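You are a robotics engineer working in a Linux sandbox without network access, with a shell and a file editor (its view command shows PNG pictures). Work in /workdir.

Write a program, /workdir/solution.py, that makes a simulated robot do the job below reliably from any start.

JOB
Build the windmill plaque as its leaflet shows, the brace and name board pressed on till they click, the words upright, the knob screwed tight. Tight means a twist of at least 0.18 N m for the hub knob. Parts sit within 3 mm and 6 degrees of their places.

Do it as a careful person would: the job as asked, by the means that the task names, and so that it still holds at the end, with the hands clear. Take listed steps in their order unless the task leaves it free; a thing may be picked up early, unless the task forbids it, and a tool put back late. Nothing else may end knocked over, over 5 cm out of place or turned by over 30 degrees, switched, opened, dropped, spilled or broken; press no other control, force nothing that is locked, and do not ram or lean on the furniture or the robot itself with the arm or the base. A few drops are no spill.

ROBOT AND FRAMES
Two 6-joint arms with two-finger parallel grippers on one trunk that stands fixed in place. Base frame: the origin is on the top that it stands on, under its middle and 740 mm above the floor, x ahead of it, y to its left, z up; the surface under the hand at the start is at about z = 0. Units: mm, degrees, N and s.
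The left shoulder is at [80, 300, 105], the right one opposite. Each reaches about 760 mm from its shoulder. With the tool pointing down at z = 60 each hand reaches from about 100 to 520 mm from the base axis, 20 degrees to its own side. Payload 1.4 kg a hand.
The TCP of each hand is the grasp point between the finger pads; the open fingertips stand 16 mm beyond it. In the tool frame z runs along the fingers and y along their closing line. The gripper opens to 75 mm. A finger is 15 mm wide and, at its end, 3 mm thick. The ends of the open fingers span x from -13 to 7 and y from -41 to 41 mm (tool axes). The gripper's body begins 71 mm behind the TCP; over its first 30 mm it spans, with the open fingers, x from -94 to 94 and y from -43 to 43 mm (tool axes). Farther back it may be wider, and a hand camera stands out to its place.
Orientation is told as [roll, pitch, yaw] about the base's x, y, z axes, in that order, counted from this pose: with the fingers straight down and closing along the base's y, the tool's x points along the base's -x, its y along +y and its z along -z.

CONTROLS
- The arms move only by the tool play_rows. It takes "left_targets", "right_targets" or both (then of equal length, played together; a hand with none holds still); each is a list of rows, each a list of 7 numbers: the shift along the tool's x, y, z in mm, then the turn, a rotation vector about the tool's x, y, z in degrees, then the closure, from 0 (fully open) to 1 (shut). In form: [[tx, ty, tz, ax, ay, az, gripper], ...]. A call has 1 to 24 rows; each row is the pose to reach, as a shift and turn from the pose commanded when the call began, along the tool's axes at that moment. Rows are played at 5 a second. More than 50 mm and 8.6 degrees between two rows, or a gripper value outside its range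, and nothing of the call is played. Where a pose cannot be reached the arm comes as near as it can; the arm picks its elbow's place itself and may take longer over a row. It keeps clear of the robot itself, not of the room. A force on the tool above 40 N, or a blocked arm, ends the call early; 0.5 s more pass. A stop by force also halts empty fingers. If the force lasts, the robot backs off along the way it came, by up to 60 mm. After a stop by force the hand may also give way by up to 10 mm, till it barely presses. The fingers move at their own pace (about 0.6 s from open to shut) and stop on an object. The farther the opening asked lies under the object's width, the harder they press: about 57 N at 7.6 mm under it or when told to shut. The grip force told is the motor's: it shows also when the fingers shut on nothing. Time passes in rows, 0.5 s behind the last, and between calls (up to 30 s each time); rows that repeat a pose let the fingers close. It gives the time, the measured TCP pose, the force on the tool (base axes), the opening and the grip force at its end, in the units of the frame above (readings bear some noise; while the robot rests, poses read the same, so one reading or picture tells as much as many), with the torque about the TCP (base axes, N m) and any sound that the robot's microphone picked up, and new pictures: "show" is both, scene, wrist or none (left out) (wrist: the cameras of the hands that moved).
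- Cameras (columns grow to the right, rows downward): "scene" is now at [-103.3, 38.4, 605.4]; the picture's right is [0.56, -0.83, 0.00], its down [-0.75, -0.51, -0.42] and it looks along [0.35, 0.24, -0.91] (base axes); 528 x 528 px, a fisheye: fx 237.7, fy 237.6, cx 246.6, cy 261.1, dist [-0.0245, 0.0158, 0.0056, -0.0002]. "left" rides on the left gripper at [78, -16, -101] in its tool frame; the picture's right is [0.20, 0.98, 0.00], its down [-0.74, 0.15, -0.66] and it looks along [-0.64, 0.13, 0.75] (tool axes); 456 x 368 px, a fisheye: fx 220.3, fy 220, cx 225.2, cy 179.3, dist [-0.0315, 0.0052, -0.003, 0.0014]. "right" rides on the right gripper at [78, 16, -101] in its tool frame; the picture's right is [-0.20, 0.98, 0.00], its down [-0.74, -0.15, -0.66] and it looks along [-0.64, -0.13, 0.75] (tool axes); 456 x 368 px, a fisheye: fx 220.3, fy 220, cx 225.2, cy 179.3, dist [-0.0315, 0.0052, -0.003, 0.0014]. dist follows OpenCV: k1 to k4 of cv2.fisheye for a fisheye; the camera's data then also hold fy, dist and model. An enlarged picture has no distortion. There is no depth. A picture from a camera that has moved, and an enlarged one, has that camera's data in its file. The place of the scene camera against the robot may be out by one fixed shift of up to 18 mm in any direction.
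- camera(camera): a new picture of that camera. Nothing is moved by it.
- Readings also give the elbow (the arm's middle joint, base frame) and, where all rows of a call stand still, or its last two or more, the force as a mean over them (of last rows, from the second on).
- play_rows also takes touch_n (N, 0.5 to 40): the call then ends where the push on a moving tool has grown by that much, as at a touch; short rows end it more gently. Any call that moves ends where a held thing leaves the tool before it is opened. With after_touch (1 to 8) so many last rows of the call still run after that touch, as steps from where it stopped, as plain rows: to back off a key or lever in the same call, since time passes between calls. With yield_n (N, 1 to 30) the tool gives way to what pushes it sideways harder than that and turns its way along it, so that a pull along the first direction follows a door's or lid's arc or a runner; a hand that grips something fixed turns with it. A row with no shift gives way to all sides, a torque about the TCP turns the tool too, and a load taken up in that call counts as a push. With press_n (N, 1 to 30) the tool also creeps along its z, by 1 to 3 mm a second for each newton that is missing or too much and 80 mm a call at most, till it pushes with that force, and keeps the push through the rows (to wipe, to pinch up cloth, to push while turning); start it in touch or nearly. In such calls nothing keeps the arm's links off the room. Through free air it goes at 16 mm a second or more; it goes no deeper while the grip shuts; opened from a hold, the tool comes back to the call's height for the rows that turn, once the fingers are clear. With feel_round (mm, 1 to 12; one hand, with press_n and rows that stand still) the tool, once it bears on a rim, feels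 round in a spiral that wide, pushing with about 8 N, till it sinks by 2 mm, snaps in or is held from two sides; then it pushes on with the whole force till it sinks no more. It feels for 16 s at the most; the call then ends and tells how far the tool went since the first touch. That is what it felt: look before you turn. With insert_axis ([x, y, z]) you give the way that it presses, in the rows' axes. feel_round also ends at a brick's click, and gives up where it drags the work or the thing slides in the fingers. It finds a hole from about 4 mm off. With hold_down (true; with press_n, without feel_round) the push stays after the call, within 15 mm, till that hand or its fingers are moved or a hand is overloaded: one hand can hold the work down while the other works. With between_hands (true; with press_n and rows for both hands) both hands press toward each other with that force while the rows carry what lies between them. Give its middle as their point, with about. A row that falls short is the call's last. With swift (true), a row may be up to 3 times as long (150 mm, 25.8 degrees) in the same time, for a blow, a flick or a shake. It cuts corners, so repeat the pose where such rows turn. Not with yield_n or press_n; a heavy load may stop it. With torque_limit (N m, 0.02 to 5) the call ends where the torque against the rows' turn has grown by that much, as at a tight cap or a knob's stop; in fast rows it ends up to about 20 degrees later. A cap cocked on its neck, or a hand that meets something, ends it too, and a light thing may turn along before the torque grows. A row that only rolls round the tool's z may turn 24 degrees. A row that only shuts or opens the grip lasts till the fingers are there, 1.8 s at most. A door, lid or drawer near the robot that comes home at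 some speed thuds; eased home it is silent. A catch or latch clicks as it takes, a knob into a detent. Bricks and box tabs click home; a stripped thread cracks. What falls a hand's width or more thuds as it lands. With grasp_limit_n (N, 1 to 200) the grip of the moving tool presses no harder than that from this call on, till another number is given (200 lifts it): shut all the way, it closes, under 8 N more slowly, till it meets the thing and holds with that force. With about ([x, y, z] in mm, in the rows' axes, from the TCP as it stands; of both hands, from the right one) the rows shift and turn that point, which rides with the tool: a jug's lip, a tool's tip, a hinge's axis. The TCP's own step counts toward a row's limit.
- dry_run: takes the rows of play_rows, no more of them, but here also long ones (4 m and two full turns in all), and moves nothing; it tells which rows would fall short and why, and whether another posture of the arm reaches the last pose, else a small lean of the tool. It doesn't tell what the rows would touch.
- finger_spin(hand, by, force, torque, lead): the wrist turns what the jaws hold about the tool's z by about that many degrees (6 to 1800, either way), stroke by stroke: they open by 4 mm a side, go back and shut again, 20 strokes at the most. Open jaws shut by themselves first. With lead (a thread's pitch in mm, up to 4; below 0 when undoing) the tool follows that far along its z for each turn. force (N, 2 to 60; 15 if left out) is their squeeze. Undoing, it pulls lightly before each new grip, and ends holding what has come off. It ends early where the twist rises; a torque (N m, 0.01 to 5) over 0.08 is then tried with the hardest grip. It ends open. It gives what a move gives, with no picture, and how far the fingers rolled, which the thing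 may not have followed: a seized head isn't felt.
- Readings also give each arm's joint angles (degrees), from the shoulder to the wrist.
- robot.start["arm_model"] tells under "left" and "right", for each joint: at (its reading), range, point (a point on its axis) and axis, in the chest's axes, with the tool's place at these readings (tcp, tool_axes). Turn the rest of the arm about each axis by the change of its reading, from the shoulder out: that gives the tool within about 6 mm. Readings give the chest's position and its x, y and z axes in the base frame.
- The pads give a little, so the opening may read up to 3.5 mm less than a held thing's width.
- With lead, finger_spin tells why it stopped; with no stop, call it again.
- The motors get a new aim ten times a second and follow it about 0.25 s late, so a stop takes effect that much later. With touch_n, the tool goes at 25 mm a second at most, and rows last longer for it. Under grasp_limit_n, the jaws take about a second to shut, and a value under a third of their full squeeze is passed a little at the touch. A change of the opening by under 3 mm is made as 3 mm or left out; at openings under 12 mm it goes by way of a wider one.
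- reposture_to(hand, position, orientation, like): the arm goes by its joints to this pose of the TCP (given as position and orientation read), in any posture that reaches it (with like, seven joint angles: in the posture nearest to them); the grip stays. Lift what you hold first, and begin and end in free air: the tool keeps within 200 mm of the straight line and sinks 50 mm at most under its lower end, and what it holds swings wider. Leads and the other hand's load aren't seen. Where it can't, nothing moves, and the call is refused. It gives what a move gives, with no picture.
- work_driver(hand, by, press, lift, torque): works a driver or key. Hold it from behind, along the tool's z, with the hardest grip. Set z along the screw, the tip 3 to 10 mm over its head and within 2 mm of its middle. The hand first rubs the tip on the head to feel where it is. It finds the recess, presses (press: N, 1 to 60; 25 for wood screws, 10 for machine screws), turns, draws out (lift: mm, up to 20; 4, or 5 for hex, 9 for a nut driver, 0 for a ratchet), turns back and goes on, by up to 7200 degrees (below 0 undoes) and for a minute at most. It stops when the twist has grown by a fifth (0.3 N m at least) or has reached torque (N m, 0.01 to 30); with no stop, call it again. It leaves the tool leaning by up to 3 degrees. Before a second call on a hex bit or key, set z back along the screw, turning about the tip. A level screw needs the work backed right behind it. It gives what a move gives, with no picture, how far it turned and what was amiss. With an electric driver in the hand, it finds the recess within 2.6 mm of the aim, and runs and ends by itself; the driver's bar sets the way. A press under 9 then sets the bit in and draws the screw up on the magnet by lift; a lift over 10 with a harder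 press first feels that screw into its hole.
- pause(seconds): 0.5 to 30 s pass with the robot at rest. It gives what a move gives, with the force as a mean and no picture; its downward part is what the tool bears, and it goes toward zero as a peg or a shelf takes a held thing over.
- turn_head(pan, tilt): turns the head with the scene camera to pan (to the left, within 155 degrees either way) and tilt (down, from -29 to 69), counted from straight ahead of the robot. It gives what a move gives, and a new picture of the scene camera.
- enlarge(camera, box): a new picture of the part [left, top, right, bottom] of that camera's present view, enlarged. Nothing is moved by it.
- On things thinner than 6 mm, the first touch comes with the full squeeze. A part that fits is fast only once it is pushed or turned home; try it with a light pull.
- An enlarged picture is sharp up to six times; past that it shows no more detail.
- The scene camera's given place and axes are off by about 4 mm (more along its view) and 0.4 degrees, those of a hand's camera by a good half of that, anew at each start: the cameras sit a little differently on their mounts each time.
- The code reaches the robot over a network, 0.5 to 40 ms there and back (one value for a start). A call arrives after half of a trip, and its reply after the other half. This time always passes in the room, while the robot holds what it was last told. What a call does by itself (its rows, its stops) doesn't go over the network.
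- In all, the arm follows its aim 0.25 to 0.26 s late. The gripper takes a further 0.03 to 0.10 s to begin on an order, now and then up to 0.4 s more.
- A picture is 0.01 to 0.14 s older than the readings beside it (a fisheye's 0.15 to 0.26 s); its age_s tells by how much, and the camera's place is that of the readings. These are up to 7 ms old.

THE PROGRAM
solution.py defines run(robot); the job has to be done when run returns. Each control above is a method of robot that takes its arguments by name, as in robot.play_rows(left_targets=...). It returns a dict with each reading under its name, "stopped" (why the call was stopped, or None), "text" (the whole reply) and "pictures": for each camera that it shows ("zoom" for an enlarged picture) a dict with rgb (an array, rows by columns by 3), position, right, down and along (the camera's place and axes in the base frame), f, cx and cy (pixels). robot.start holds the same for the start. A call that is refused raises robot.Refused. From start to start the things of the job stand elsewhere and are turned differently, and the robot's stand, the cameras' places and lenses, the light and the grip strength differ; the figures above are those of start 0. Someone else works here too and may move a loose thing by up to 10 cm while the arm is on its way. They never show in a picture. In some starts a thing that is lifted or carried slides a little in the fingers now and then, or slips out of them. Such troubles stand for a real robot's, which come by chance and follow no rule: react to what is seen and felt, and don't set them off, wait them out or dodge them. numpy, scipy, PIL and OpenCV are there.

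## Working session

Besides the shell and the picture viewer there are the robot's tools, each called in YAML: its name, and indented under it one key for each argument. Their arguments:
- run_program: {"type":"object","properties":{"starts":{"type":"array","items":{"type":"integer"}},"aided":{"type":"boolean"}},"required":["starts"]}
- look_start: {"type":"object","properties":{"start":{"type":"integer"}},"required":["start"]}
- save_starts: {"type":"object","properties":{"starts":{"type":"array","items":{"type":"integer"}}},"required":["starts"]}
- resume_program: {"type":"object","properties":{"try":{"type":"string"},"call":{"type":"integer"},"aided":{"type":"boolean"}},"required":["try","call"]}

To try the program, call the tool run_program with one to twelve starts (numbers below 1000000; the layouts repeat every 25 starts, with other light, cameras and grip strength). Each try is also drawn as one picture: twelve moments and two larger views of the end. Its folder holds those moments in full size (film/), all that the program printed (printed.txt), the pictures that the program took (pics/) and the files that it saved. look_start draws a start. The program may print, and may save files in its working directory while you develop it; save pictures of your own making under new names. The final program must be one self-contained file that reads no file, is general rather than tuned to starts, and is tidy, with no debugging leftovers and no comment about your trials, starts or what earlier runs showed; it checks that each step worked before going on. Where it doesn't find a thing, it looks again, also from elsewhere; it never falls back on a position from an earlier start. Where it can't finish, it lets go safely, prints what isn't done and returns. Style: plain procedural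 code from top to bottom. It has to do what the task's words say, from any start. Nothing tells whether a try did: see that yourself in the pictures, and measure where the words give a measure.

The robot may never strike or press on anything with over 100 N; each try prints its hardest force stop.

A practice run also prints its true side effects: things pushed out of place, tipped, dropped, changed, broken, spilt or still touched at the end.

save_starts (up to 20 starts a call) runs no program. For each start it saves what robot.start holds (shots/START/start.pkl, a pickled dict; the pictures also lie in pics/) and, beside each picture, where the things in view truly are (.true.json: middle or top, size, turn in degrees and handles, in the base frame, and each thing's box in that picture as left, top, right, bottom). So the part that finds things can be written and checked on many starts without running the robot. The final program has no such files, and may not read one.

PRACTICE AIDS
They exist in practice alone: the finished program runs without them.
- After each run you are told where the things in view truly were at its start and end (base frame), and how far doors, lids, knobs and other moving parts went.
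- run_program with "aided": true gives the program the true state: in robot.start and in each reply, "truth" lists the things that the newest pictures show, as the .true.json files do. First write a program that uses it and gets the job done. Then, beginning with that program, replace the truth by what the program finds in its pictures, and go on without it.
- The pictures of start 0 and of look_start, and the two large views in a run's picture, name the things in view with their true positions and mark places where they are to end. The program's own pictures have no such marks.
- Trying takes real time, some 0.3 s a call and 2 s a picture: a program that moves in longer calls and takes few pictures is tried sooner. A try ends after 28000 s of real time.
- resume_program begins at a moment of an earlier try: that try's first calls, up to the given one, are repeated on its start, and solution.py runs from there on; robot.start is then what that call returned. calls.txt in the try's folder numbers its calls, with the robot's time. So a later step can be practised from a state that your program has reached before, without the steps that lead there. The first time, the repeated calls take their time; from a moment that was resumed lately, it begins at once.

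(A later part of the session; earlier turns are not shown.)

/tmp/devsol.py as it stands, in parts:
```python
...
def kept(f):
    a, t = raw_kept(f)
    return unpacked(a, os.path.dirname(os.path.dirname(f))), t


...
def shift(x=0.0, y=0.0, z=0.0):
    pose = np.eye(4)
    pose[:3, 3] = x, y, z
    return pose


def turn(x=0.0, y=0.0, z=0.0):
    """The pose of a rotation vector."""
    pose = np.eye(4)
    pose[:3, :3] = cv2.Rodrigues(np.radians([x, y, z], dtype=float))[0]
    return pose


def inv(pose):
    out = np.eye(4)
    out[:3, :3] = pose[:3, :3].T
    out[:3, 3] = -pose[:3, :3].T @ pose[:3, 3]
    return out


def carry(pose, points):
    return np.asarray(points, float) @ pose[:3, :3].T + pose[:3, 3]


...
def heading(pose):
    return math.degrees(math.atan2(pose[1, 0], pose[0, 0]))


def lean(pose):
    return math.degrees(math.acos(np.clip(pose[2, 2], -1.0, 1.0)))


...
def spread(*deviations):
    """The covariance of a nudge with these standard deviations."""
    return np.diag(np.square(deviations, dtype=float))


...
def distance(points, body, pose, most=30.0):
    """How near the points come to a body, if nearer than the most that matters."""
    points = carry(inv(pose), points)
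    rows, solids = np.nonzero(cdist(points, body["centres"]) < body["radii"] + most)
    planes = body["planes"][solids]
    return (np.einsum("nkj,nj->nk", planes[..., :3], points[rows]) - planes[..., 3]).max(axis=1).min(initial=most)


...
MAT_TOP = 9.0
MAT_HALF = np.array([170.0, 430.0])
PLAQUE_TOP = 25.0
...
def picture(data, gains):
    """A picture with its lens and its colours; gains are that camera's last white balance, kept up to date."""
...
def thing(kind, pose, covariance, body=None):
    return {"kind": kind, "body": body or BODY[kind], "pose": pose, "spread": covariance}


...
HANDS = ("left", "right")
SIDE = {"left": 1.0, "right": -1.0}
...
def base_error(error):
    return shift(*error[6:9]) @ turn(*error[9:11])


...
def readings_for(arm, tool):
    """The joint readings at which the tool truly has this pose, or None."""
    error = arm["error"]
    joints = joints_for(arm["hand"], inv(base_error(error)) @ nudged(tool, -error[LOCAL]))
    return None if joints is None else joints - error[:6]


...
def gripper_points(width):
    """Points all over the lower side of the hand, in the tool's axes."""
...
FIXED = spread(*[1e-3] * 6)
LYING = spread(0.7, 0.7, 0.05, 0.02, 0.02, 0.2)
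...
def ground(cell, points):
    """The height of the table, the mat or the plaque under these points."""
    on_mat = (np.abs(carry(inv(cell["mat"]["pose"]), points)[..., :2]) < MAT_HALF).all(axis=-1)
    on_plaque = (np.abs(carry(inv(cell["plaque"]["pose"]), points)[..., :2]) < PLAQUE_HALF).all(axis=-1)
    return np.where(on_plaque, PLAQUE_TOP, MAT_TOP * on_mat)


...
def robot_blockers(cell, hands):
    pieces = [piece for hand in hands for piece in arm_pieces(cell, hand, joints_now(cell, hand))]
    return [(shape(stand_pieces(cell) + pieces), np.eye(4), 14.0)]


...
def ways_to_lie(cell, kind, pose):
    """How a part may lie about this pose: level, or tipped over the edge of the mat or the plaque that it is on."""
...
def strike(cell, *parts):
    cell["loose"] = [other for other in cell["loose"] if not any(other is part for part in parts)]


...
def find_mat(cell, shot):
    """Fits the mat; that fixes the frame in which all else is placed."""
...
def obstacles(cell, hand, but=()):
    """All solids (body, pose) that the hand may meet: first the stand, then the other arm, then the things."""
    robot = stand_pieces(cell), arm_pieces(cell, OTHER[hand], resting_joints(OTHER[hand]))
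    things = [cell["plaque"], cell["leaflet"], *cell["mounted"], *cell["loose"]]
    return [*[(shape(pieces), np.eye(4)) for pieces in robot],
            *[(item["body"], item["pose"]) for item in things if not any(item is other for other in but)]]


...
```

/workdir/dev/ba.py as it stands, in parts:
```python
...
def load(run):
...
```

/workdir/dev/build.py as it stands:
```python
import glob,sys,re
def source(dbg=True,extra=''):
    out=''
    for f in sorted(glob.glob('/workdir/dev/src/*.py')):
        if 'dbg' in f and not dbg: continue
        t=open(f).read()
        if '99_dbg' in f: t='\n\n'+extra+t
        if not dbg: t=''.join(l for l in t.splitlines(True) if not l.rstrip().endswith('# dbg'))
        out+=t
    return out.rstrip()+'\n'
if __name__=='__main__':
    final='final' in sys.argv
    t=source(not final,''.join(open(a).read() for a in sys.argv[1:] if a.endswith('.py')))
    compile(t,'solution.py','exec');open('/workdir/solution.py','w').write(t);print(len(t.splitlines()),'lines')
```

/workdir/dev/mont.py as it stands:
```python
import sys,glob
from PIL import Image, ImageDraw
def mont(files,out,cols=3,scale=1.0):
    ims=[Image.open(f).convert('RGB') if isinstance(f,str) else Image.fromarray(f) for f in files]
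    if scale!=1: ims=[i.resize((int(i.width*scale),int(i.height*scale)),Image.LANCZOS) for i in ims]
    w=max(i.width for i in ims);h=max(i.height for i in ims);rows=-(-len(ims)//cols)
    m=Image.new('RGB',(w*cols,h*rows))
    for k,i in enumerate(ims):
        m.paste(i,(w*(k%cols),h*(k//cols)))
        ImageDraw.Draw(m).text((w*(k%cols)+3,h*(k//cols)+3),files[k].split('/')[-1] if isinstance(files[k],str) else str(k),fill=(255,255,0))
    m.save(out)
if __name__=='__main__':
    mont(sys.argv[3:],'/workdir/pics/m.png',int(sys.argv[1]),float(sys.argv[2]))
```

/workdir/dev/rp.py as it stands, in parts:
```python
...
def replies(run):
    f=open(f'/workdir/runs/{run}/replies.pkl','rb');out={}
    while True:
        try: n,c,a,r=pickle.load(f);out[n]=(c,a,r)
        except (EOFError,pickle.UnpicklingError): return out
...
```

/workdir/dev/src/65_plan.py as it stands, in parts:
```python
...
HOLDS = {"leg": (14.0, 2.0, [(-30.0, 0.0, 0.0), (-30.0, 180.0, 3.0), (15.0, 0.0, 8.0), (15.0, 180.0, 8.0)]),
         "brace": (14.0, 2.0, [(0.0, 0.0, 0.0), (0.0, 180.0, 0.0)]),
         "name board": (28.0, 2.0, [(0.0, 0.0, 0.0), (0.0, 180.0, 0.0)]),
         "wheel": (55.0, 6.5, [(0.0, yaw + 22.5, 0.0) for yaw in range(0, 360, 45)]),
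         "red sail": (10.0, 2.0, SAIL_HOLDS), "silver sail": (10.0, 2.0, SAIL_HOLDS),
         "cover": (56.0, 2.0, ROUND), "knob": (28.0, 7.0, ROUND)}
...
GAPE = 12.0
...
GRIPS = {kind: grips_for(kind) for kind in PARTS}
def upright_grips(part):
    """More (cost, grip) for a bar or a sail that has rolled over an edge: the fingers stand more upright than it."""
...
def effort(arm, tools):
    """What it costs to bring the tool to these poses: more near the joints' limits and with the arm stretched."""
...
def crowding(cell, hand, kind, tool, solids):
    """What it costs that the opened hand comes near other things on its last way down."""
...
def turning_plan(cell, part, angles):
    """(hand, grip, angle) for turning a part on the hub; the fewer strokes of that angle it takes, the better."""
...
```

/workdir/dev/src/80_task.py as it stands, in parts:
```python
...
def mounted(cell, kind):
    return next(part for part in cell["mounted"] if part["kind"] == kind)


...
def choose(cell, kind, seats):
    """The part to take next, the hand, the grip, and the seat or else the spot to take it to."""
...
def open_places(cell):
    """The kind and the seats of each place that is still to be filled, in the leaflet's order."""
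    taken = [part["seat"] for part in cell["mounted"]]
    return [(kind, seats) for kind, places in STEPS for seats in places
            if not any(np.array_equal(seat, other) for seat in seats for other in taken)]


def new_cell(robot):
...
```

```bash
cd /workdir/dev && cat > g8.py <<'P'
from env import *
import env
env.permitted=lambda *a:True
f=sorted(glob.glob('../runs/034_start15/keep/0513_*advance*'))[0]
(cell,),_=kept(f);part=cell['loose'][-1];hand='right';arm=cell['arms'][hand]
print(part['pose'],base_error(arm['error'])[:3,3])
solids=obstacles(cell,hand,[part])
for cost,grip in [g for g in GRIPS['red sail'] if g[0]<20]+upright_grips(part):
    tool=part['pose']@inv(grip);e=effort(arm,[tool])
    if e>1e9: continue
    pts=carry(tool,gripper_points(22));foot=base_error(arm['error'])[:2,3]+[60,300*SIDE[hand]]
    low=pts[pts[:,2]<190];g=gripper_points(22);f=carry(tool,g[g[:,2]>-20])
    print('%.0f'%cost,tool[:3,3],tool[:3,2],'eff %.1f'%e,'crowd %.1f'%crowding(cell,hand,'red sail',tool,solids),'foot %.0f'%np.linalg.norm(low[:,:2]-foot,axis=1).min(),'sunk %.1f'%(ground(cell,f)+1-f[:,2]).max(),'own %.1f'%distance(f,part['body'],part['pose']),readings_for(arm,tool).round())
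P
python3 g8.py; python3 - <<'P'
import pickle
f=open('/workdir/runs/034_start15/replies.pkl','rb')
while True:
    try: n,c,a,r=pickle.load(f)
    except EOFError: break
    if n in (515,516,517,519): print(n,r['text'][:900],'\n')
P
```

```text
[[   0.04    0.83   -0.55  190.28]
 [  -1.      0.05    0.01 -333.57]
 [   0.03    0.55    0.84    6.95]
 [   0.      0.      0.      1.  ]] [27.32  2.59 -3.56]
0 [ 179.53 -309.59   21.26] [ 0.55 -0.01 -0.84] eff 0.1 crowd inf foot 14 sunk 0.9 own 4.9 [-86. -56. 162.  67.  59.   5.]
2 [ 179.09 -306.31   21.65] [ 0.55 -0.21 -0.81] eff 7.0 crowd inf foot 14 sunk 0.9 own 6.0 [-92. -78. 162.  79.  58.   5.]
3 [ 179.91 -320.38   21.59] [ 0.55 -0.01 -0.84] eff 10.9 crowd inf foot 10 sunk 0.7 own 6.0 [ 87. -70. 163.  81. 124.  -3.]
5 [ 179.03 -317.01   22.63] [ 0.55 -0.21 -0.81] eff 0.3 crowd inf foot 10 sunk 0.7 own 6.0 [ 85. -46. 164.  69. 126.   1.]
6 [ 178.89 -312.95   22.51] [ 0.53  0.2  -0.82] eff 0.0 crowd 1.0 foot 10 sunk 0.5 own 1.7 [-83. -34. 159.  60.  59.   1.]
13 [ 178.58 -313.7    23.05] [ 0.52 -0.41 -0.75] eff 0.1 crowd 1.3 foot 13 sunk 0.6 own 6.0 [ 81. -23. 161.  61. 126.   5.]
22 [ 182.67 -309.43   22.73] [ 0.29 -0.02 -0.96] eff 0.8 crowd 2.6 foot 22 sunk -0.4 own 3.5 [-46. -54. 157.  60.  81.  45.]
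25 [ 182.39 -306.14   23.19] [ 0.29 -0.23 -0.93] eff 1.2 crowd 2.6 foot 20 sunk -0.4 own 3.6 [-16. -66. 158.  65. 100.  74.]
26 [ 183.06 -320.22   23.06] [ 0.29 -0.02 -0.96] eff 1.1 crowd 2.2 foot 19 sunk -0.6 own 3.9 [ 27. -62. 159.  65. 100. -64.]
28 [ 182.54 -316.83   24.27] [ 0.29 -0.23 -0.93] eff 0.6 crowd 2.2 foot 20 sunk -0.6 own 3.8 [ 51. -46. 158.  63. 113. -37.]
28 [ 183.01 -323.49   23.72] [ 0.27  0.19 -0.94] eff 3.1 crowd inf foot 18 sunk -1.0 own 3.6 [ -16.  -62.  157.   69.   77. -107.]
29 [ 182.4  -312.77   24.15] [ 0.27  0.19 -0.94] eff 0.5 crowd 1.8 foot 18 sunk -0.8 own 1.0 [-58. -36. 154.  58.  73.  30.]
35 [ 182.25 -313.52   24.76] [ 0.28 -0.42 -0.86] eff 0.4 crowd 2.1 foot 19 sunk -0.7 own 3.9 [ 61. -26. 157.  60. 118. -23.]
43 [ 182.18 -311.43   24.67] [ 0.26 -0.55 -0.8 ] eff 0.3 crowd 2.1 foot 17 sunk -0.7 own 3.6 [ 63. -12. 154.  58. 120. -16.]
26 [ 184.37 -309.36   23.11] [ 0.15 -0.02 -0.99] eff 0.9 crowd 4.3 foot 38 sunk 1.3 own 3.3 [-34. -45. 154.  60.  88.  56.]
29 [ 184.17 -306.07   23.59] [ 0.15 -0.23 -0.96] eff 1.3 crowd 4.2 foot 37 sunk 1.3 own 3.2 [-10. -53. 155.  63. 103.  80.]
29 [ 184.76 -320.15   23.43] [ 0.15 -0.02 -0.99] eff 1.2 crowd 3.8 foot 37 sunk 1.0 own 3.3 [ 19. -50. 156.  63.  96. -71.]
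32 [ 184.44 -316.75   24.69] [ 0.15 -0.23 -0.96] eff 0.8 crowd 3.8 foot 37 sunk 1.0 own 3.3 [ 40. -39. 155.  61. 107. -48.]
32 [ 184.79 -323.42   24.11] [ 0.14  0.18 -0.97] eff 1.7 crowd 3.1 foot 36 sunk 0.7 own 3.2 [ -10.  -50.  154.   67.   80. -100.]
33 [ 184.29 -312.69   24.57] [ 0.14  0.18 -0.97] eff 0.7 crowd 3.5 foot 36 sunk 0.9 own 3.2 [-48. -31. 151.  58.  79.  41.]
36 [ 184.08 -303.01   23.36] [ 0.15 -0.43 -0.89] eff 6.1 crowd inf foot 35 sunk 1.2 own 3.3 [ 20. -47. 154.  69. 118. 112.]
39 [ 184.23 -313.44   25.2 ] [ 0.15 -0.43 -0.89] eff 0.6 crowd 3.8 foot 36 sunk 1.0 own 3.1 [ 52. -22. 154.  60. 114. -33.]
46 [ 184.16 -311.34   25.11] [ 0.14 -0.55 -0.82] eff 0.4 crowd 24.2 foot 35 sunk 1.0 own 3.0 [ 57. -10. 152.  59. 116. -26.]
30 [ 186.11 -309.3    23.23] [ 0.   -0.03 -1.  ] eff 1.1 crowd 5.8 foot 56 sunk 2.9 own 3.4 [-26. -35. 150.  60.  93.  64.]
32 [ 185.99 -306.     23.72] [ 0.01 -0.24 -0.97] eff 1.4 crowd 5.8 foot 55 sunk 2.9 own 2.7 [ -6. -40. 151.  63. 105.  83.]
33 [ 186.5  -320.08   23.56] [ 0.   -0.03 -1.  ] eff 1.2 crowd 5.4 foot 55 sunk 2.7 own 3.4 [ 15. -38. 152.  63.  93. -75.]
35 [ 186.37 -316.68   24.83] [ 0.01 -0.24 -0.97] eff 0.9 crowd 5.4 foot 56 sunk 2.7 own 2.7 [ 33. -30. 152.  61. 103. -56.]
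35 [ 186.61 -323.35   24.25] [-0.01  0.18 -0.98] eff 1.6 crowd 4.6 foot 55 sunk 2.3 own 2.7 [ -7. -38. 150.  66.  82. -97.]
36 [ 186.23 -312.62   24.71] [-0.01  0.18 -0.98] eff 0.8 crowd 5.0 foot 56 sunk 2.5 own 2.7 [-40. -25. 148.  60.  84.  50.]
40 [ 185.88 -302.95   23.49] [ 0.02 -0.43 -0.9 ] eff 1.9 crowd inf foot 55 sunk 2.9 own 2.7 [ 16. -36. 150.  68. 117. 107.]
43 [ 186.26 -313.36   25.35] [ 0.02 -0.43 -0.9 ] eff 0.7 crowd 5.3 foot 56 sunk 2.7 own 2.6 [ 45. -17. 150.  60. 110. -42.]
50 [ 186.18 -311.27   25.26] [ 0.02 -0.56 -0.83] eff 0.6 crowd inf foot 55 sunk 2.7 own 2.7 [ 51.  -7. 149.  60. 113. -34.]
515 right hand would fall short: row 3, 4, 5, 6 (row 3: the arm would meet the robot's body; short by 14.0 mm and 7.0 degrees; no clear posture reaches the last pose from here; it does with the tool turned by [16.0, 22.0, 13.0] degrees about the base axes) 

516 right hand would fall short: row 2, 3, 4, 5, 6 (row 2: the arm would meet the robot's body; short by 6.0 mm and 3.0 degrees; no clear posture reaches the last pose from here) 

517 right hand would fall short: row 3, 4, 5, 6 (row 3: the arm would meet the robot's body; short by 7.0 mm and 3.0 degrees; no clear posture reaches the last pose from here; it does with the tool turned by [19.0, 22.0, 7.0] degrees about the base axes) 

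519 right hand would fall short: row 4, 5, 6 (row 4: the arm would meet the robot's body; short by 16.0 mm and 11.0 degrees; no clear posture reaches the last pose from here; it does with the tool turned by [8.0, 11.0, 5.0] degrees about the base axes) 
```

```bash
cd /workdir; nproc; grep -h "\] stopped" runs/02[5-9]*/log.txt runs/03*/log.txt | sed 's/\[[-0-9., ]*\]//g; s/[0-9.]\+/N/g' | sort | uniq -c; grep -h "TROUBLE" runs/029*/log.txt runs/03*/log.txt | sed 's/^\[[0-9]*\] //' | sort | uniq -c | sort -rn; cat dev/build.py; cat dev/src/99_dbg.py
```

```text
2
     10  stopped stopped in row N (left hand): the torque grew by the amount asked; the commanded pose is now the measured one 
     11  stopped stopped in row N (right hand): the torque grew by the amount asked; the commanded pose is now the measured one 
     32 TROUBLE the left arm has no free way
     28 TROUBLE there is no room to put the red sail down
     22 TROUBLE the plaque is not to be seen
     14 TROUBLE no hand gets at the red sail
     10 TROUBLE no cover is to be found
      9 TROUBLE no hand gets at the leg
      4 TROUBLE the red sail is not where it was seen
      4 TROUBLE the cover is not where it was seen
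      4 TROUBLE it is not sure which way round the leg lies
      3 TROUBLE the red sail does not go onto its seat
      2 TROUBLE the right arm does not get there
      2 TROUBLE the red sail does not sit right
      2 TROUBLE the leg is not where it was seen
      2 TROUBLE the left arm does not reach
      1 TROUBLE the silver sail is not where it was seen
      1 TROUBLE the left arm does not get there
      1 TROUBLE the cover does not sit right
import glob,sys,re
def source(dbg=True,extra=''):
    out=''
    for f in sorted(glob.glob('/workdir/dev/src/*.py')):
        if 'dbg' in f and not dbg: continue
        t=open(f).read()
        if '99_dbg' in f: t='\n\n'+extra+t
        if not dbg: t=''.join(l for l in t.splitlines(True) if not l.rstrip().endswith('# dbg'))
        out+=t
    return out.rstrip()+'\n'
if __name__=='__main__':
    final='final' in sys.argv
    t=source(not final,''.join(open(a).read() for a in sys.argv[1:] if a.endswith('.py')))
    compile(t,'solution.py','exec');open('/workdir/solution.py','w').write(t);print(len(t.splitlines()),'lines')


plain_run = run


def run(robot):
    try:
        plain_run(robot)
    except Exception:
        import traceback
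        note("CRASH", traceback.format_exc()[-900:].replace("\n", " | "))
        print("CRASH")
```

```bash
cd /workdir/dev && grep -c "no free way" ../runs/03*/log.txt | grep -v ":0"; python3 - <<'P'
import json,glob
t=json.load(open(sorted(glob.glob('/workdir/shots/16/pics/*scene*.true.json'))[0]))['things']
for x in t: print(x['name'],x['centre'],x['size'],x['yaw'],x['tilt'],x['foot_top_z'])
for s in range(20):
    names={}
    for f in glob.glob(f'/workdir/shots/{s}/pics/*.true.json'):
        for x in json.load(open(f))['things']: names[(x['name'],tuple(x['centre']))]=x
    print(s,len(names),[(k[0][:12],k[1],v['yaw'],v['tilt']) for k,v in names.items() if v['tilt']>2])
P
```

```text
../runs/030_start6/log.txt:32
pallet plaque [336.0, -70.0, 52.0] [230.0, 300.0, 86.0] -89.0 0 [9.0, 95.0]
tower leg [421.0, 133.0, 15.0] [150.0, 14.0, 12.0] 0.0 0 [9.0, 21.0]
tower leg [422.0, 87.0, 15.0] [150.0, 14.0, 12.0] 2.0 0 [9.0, 21.0]
slotted wheel [459.0, 344.0, 17.0] [164.0, 164.0, 16.0] 68.0 0 [9.0, 25.0]
red windmill sail [195.0, -272.0, 19.0] [90.0, 52.0, 19.0] -73.0 0 [9.0, 28.0]
silver windmill sail [480.0, -267.0, 19.0] [90.0, 52.0, 19.0] -84.0 0 [9.0, 28.0]
red windmill sail [186.0, -400.0, 19.0] [90.0, 52.0, 19.0] 144.0 0 [9.0, 28.0]
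silver windmill sail [296.0, -287.0, 19.0] [90.0, 52.0, 19.0] 24.0 0 [9.0, 28.0]
red windmill sail [311.0, -401.0, 19.0] [90.0, 52.0, 19.0] -90.0 0 [9.0, 28.0]
silver windmill sail [392.0, -472.0, 19.0] [90.0, 52.0, 19.0] 84.0 0 [9.0, 28.0]
red windmill sail [393.0, -269.0, 19.0] [90.0, 52.0, 19.0] -94.0 0 [9.0, 28.0]
silver windmill sail [510.0, -392.0, 19.0] [90.0, 52.0, 19.0] 39.0 0 [9.0, 28.0]
white hub cover [154.0, 132.0, 11.0] [56.0, 56.0, 11.0] 5.0 12 [0.0, 23.0]
tower brace [296.0, 124.0, 15.0] [90.0, 14.0, 12.0] -85.0 0 [9.0, 21.0]
red name board [252.0, 272.0, 15.0] [130.0, 28.0, 12.0] 58.0 0 [9.0, 21.0]
hub knob [64.0, 95.0, 15.0] [28.0, 28.0, 30.0] -137.0 0 [0.0, 30.0]
0 16 [('white hub co', (156.0, 556.0, 10.0), -158.0, 10)]
1 16 [('hub knob', (167.0, 156.0, 20.0), -110.0, 25)]
2 16 []
3 16 [('red windmill', (319.0, -209.0, 12.0), 168.0, 45)]
4 16 [('red windmill', (175.0, -242.0, 18.0), -9.0, 11), ('silver windm', (524.0, -435.0, 18.0), 45.0, 17), ('white hub co', (167.0, 237.0, 12.0), -154.0, 13)]
5 16 [('red windmill', (169.0, -468.0, 16.0), -123.0, 15)]
6 16 []
7 16 [('red windmill', (162.0, -197.0, 16.0), -37.0, 9)]
8 16 [('red windmill', (128.0, -121.0, 17.0), 179.0, 19), ('red windmill', (175.0, -212.0, 17.0), -14.0, 23)]
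9 16 [('red windmill', (173.0, -353.0, 16.0), 124.0, 23)]
10 16 [('hub knob', (165.0, 488.0, 19.0), -107.0, 22)]
11 16 [('red windmill', (146.0, -2.0, 11.0), 47.0, 39)]
12 16 [('hub knob', (156.0, 178.0, 19.0), 159.0, 22)]
13 16 [('red windmill', (167.0, -266.0, 15.0), -168.0, 13), ('silver windm', (532.0, -414.0, 17.0), 156.0, 10)]
14 16 []
15 16 [('red windmill', (174.0, -334.0, 16.0), -88.0, 34)]
16 16 [('white hub co', (154.0, 132.0, 11.0), 5.0, 12)]
17 16 []
18 16 [('silver windm', (513.0, -491.0, 17.0), -38.0, 20)]
19 16 [('silver windm', (513.0, -457.0, 16.0), 0.0, 30), ('hub knob', (167.0, 152.0, 19.0), -8.0, 25)]
```

```bash
cd /workdir/dev && cat > audit.py <<'P'
from env import *
import env,json
NAMES={'tower leg':'leg','slotted wheel':'wheel','red windmill sail':'red sail','silver windmill sail':'silver sail','white hub cover':'cover','tower brace':'brace','red name board':'name board','hub knob':'knob'}
def perm(cell,hand,tool,*a):
    if tool[0,3]>270: return True
    pts=carry(tool,gripper_points(22));foot=base_error(cell['arms'][hand]['error'])[:2,3]+[60,300*SIDE[hand]]
    low=pts[pts[:,2]<190]
    return np.linalg.norm(low[:,:2]-foot,axis=1).min()>25 and np.linalg.norm(pts[:,:2]-[8,0],axis=1).min()>50
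env.permitted=perm
class R: pass
def make(s,rng=None):
    r=R();r.start=pickle.load(open(f'../shots/{s}/start.pkl','rb'))
    cell=new_cell(r)
    pic=picture(r.start['pictures']['scene'],cell['gains']['scene'])
    find_mat(cell,{"pics":[pic],"pose":pic["pose"],"blockers":robot_blockers(cell,HANDS),"spread":spread(10,10,10,.4,.4,.4)})
    T={}
    for f in glob.glob(f'../shots/{s}/pics/*.true.json'):
        for x in json.load(open(f))['things']: T[(x['name'],tuple(x['centre']))]=x
    for x in T.values():
        if x['name']=='pallet plaque': cell['plaque']=thing('plaque',shift(*x['centre'][:2],PLAQUE_TOP)@turn(z=x['yaw']+90),LYING)
    cell['leaflet']=thing('leaflet',cell['mat']['pose']@shift(MAT_HALF[0]+30,0,-MAT_TOP),FIXED)
    for x in T.values():
        if x['name'] in NAMES:
            k=NAMES[x['name']];pose=shift(*x['centre'][:2],x['foot_top_z'][0])@turn(z=x['yaw'])
            if x['tilt']>3:
                ways=[w['pose'] for w in ways_to_lie(cell,k,pose)]
                pose=min(ways,key=lambda p:abs(lean(p)-x['tilt']))
            cell['loose'].append({**thing(k,pose,LYING),'examined':True})
    for p in cell['unseen']: cell['unseen'][p]=np.zeros((200,420),np.float32)
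    for h in HANDS:
        cell['arms'][h]['resting']=True
        if rng: cell['arms'][h]['error'][:6]=rng.normal(0,2.0,6)
    return cell
def audit(s,seed):
    rng=np.random.default_rng(seed) if seed else None
    cell=make(s,rng);out=[]
    for _ in range(60):
        places=open_places(cell)
        if not places: break
        kind=places[0][0];seats=[x for k,ss in places if k==kind for x in ss]
        for h in HANDS: cell['reading'][h+'_width']=HOLDS[kind][0]+GAPE
        t=time.time();part,hand,grip,seat,spot=choose(cell,kind,seats)
        if hand is None:
            out.append(f"FAIL {kind} {[(p['pose'][:3,3].round(),round(heading(p['pose'])),round(lean(p['pose']))) for p in cell['loose'] if p['kind']==kind]}")
            seat=seats[0]
        if seat is None:
            out.append(f"relay {kind} {part['pose'][:2,3].round()}->{spot[:3,3].round()}"+(' ROLLED' if abs(grip[1,2])>.13 else ''))
            part.update(pose=spot,relayed=True)
        else:
            strike(cell,part);p={**thing(kind,cell['plaque']['pose']@seat,FIXED),'seat':seat,'sits':seat};cell['mounted'].append(p)
    for k,a in(('knob',range(-30,-151,-20)),('cover',[20])):
        try: out.append('%s:%s'%(k,turning_plan(cell,mounted(cell,k),a)[::2]))
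        except Exception as e: out.append('FAIL '+str(e))
    print(s,seed,' | '.join(out),flush=True)
if __name__=='__main__':
    for s in sys.argv[2:]: audit(int(s),int(sys.argv[1]))
P
(OMP_NUM_THREADS=1 timeout 550 python3 audit.py 1 10 15 16 17 13 > /tmp/a1.txt 2>&1 &  OMP_NUM_THREADS=1 timeout 550 python3 audit.py 1 18 19 11 12 > /tmp/a2.txt 2>&1; wait); cat /tmp/a1.txt /tmp/a2.txt
```

```text
10 1 relay leg [430. 335.]->[130. 210.   0.] | relay red sail [ 218. -203.]->[220.  30.   9.] | relay red sail [94. 69.]->[ 250. -120.    9.] | relay silver sail [ 409. -225.]->[220.  30.   9.] | relay silver sail [ 515. -194.]->[220.   0.   9.] | relay knob [166. 488.]->[220.  30.   9.] | knob:('left', -150) | cover:('left', 20)
15 1 relay leg [426. 126.]->[220.  90.   9.] | knob:('right', -150) | cover:('right', 20)
16 1 knob:('right', -150) | cover:('right', 20)
17 1 knob:('right', -150) | cover:('right', 20)
13 1 relay red sail [ 167. -266.]->[130.   0.   0.] | relay silver sail [ 532. -414.]->[130.   0.   0.] | knob:('right', -110) | cover:('right', 20)
18 1 relay silver sail [ 513. -491.]->[280.  60.   9.] | relay knob [182.  45.]->[220.  30.   9.] | knob:('right', -150) | cover:('right', 20)
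19 1 knob:('right', -110) | cover:('right', 20)
11 1 relay leg [445. 353.]->[220. -30.   9.] | relay red sail [ 231. -230.]->[220. -30.   9.] | relay red sail [ 371. -257.]->[220. -30.   9.] | relay red sail [146.  -2.]->[220.   0.   9.] | relay silver sail [ 499. -144.]->[220.   0.   9.] | knob:('left', -150) | cover:('left', 20)
12 1 relay name board [213. 275.]->[250.  60.   9.] | relay red sail [ 296. -516.]->[280.  60.   9.] | knob:('right', -150) | cover:('right', 20)
```

```bash
cd /workdir; ls dev dev/src dev/x; wc -l dev/src/*.py solution.py; cat dev/build.py
```

```text
dev:
__pycache__
audit.py
b1.py
b2.py
b3.py
ba.py
ba2.py
bound.pkl
build.py
c1.py
c2.py
cal.pkl
cols.pkl
crop.py
crop2.py
ed.py
env.py
g1.py
g2.py
g3.py
g4.py
g5.py
g6.py
g7.py
g8.py
j1.py
j2.py
j3.py
j4.py
k1.py
k2.py
kin0.py
l1.py
lg
lib0.py
m1.py
m10.py
m11.py
m12.py
m2.py
m3.py
m4.py
m5.py
m6.py
m7.py
m8.py
m9.py
mon.sh
mont.py
o1.py
old
p1.py
parts.py
plaque.pkl
q1.py
q2.py
rc
rp.py
src
survey.pkl
t1.py
t2.py
t3.py
t4.py
t5.py
v1.py
w1.py
x

dev/src:
00_head.py
05_dbg.py
10_pose.py
20_solids.py
25_kit.py
30_cam.py
35_fit.py
40_arm.py
50_look.py
55_find.py
60_move.py
65_plan.py
70_hand.py
80_task.py
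99_dbg.py

dev/x:
feel.py
go.json
go.py
k1.py
k2.py
k3.py
k4.py
k5.py
knobview.py
probe.py
scan.py
scan2.py
    24 dev/src/00_head.py
    74 dev/src/05_dbg.py
    67 dev/src/10_pose.py
   123 dev/src/20_solids.py
   110 dev/src/25_kit.py
   150 dev/src/30_cam.py
   160 dev/src/35_fit.py
   150 dev/src/40_arm.py
   154 dev/src/50_look.py
   196 dev/src/55_find.py
   219 dev/src/60_move.py
   241 dev/src/65_plan.py
   322 dev/src/70_hand.py
   409 dev/src/80_task.py
    12 dev/src/99_dbg.py
  2413 solution.py
  4824 total
import glob,sys,re
def source(dbg=True,extra=''):
    out=''
    for f in sorted(glob.glob('/workdir/dev/src/*.py')):
        if 'dbg' in f and not dbg: continue
        t=open(f).read()
        if '99_dbg' in f: t='\n\n'+extra+t
        if not dbg: t=''.join(l for l in t.splitlines(True) if not l.rstrip().endswith('# dbg'))
        out+=t
    return out.rstrip()+'\n'
if __name__=='__main__':
    final='final' in sys.argv
    t=source(not final,''.join(open(a).read() for a in sys.argv[1:] if a.endswith('.py')))
    compile(t,'solution.py','exec');open('/workdir/solution.py','w').write(t);print(len(t.splitlines()),'lines')
```

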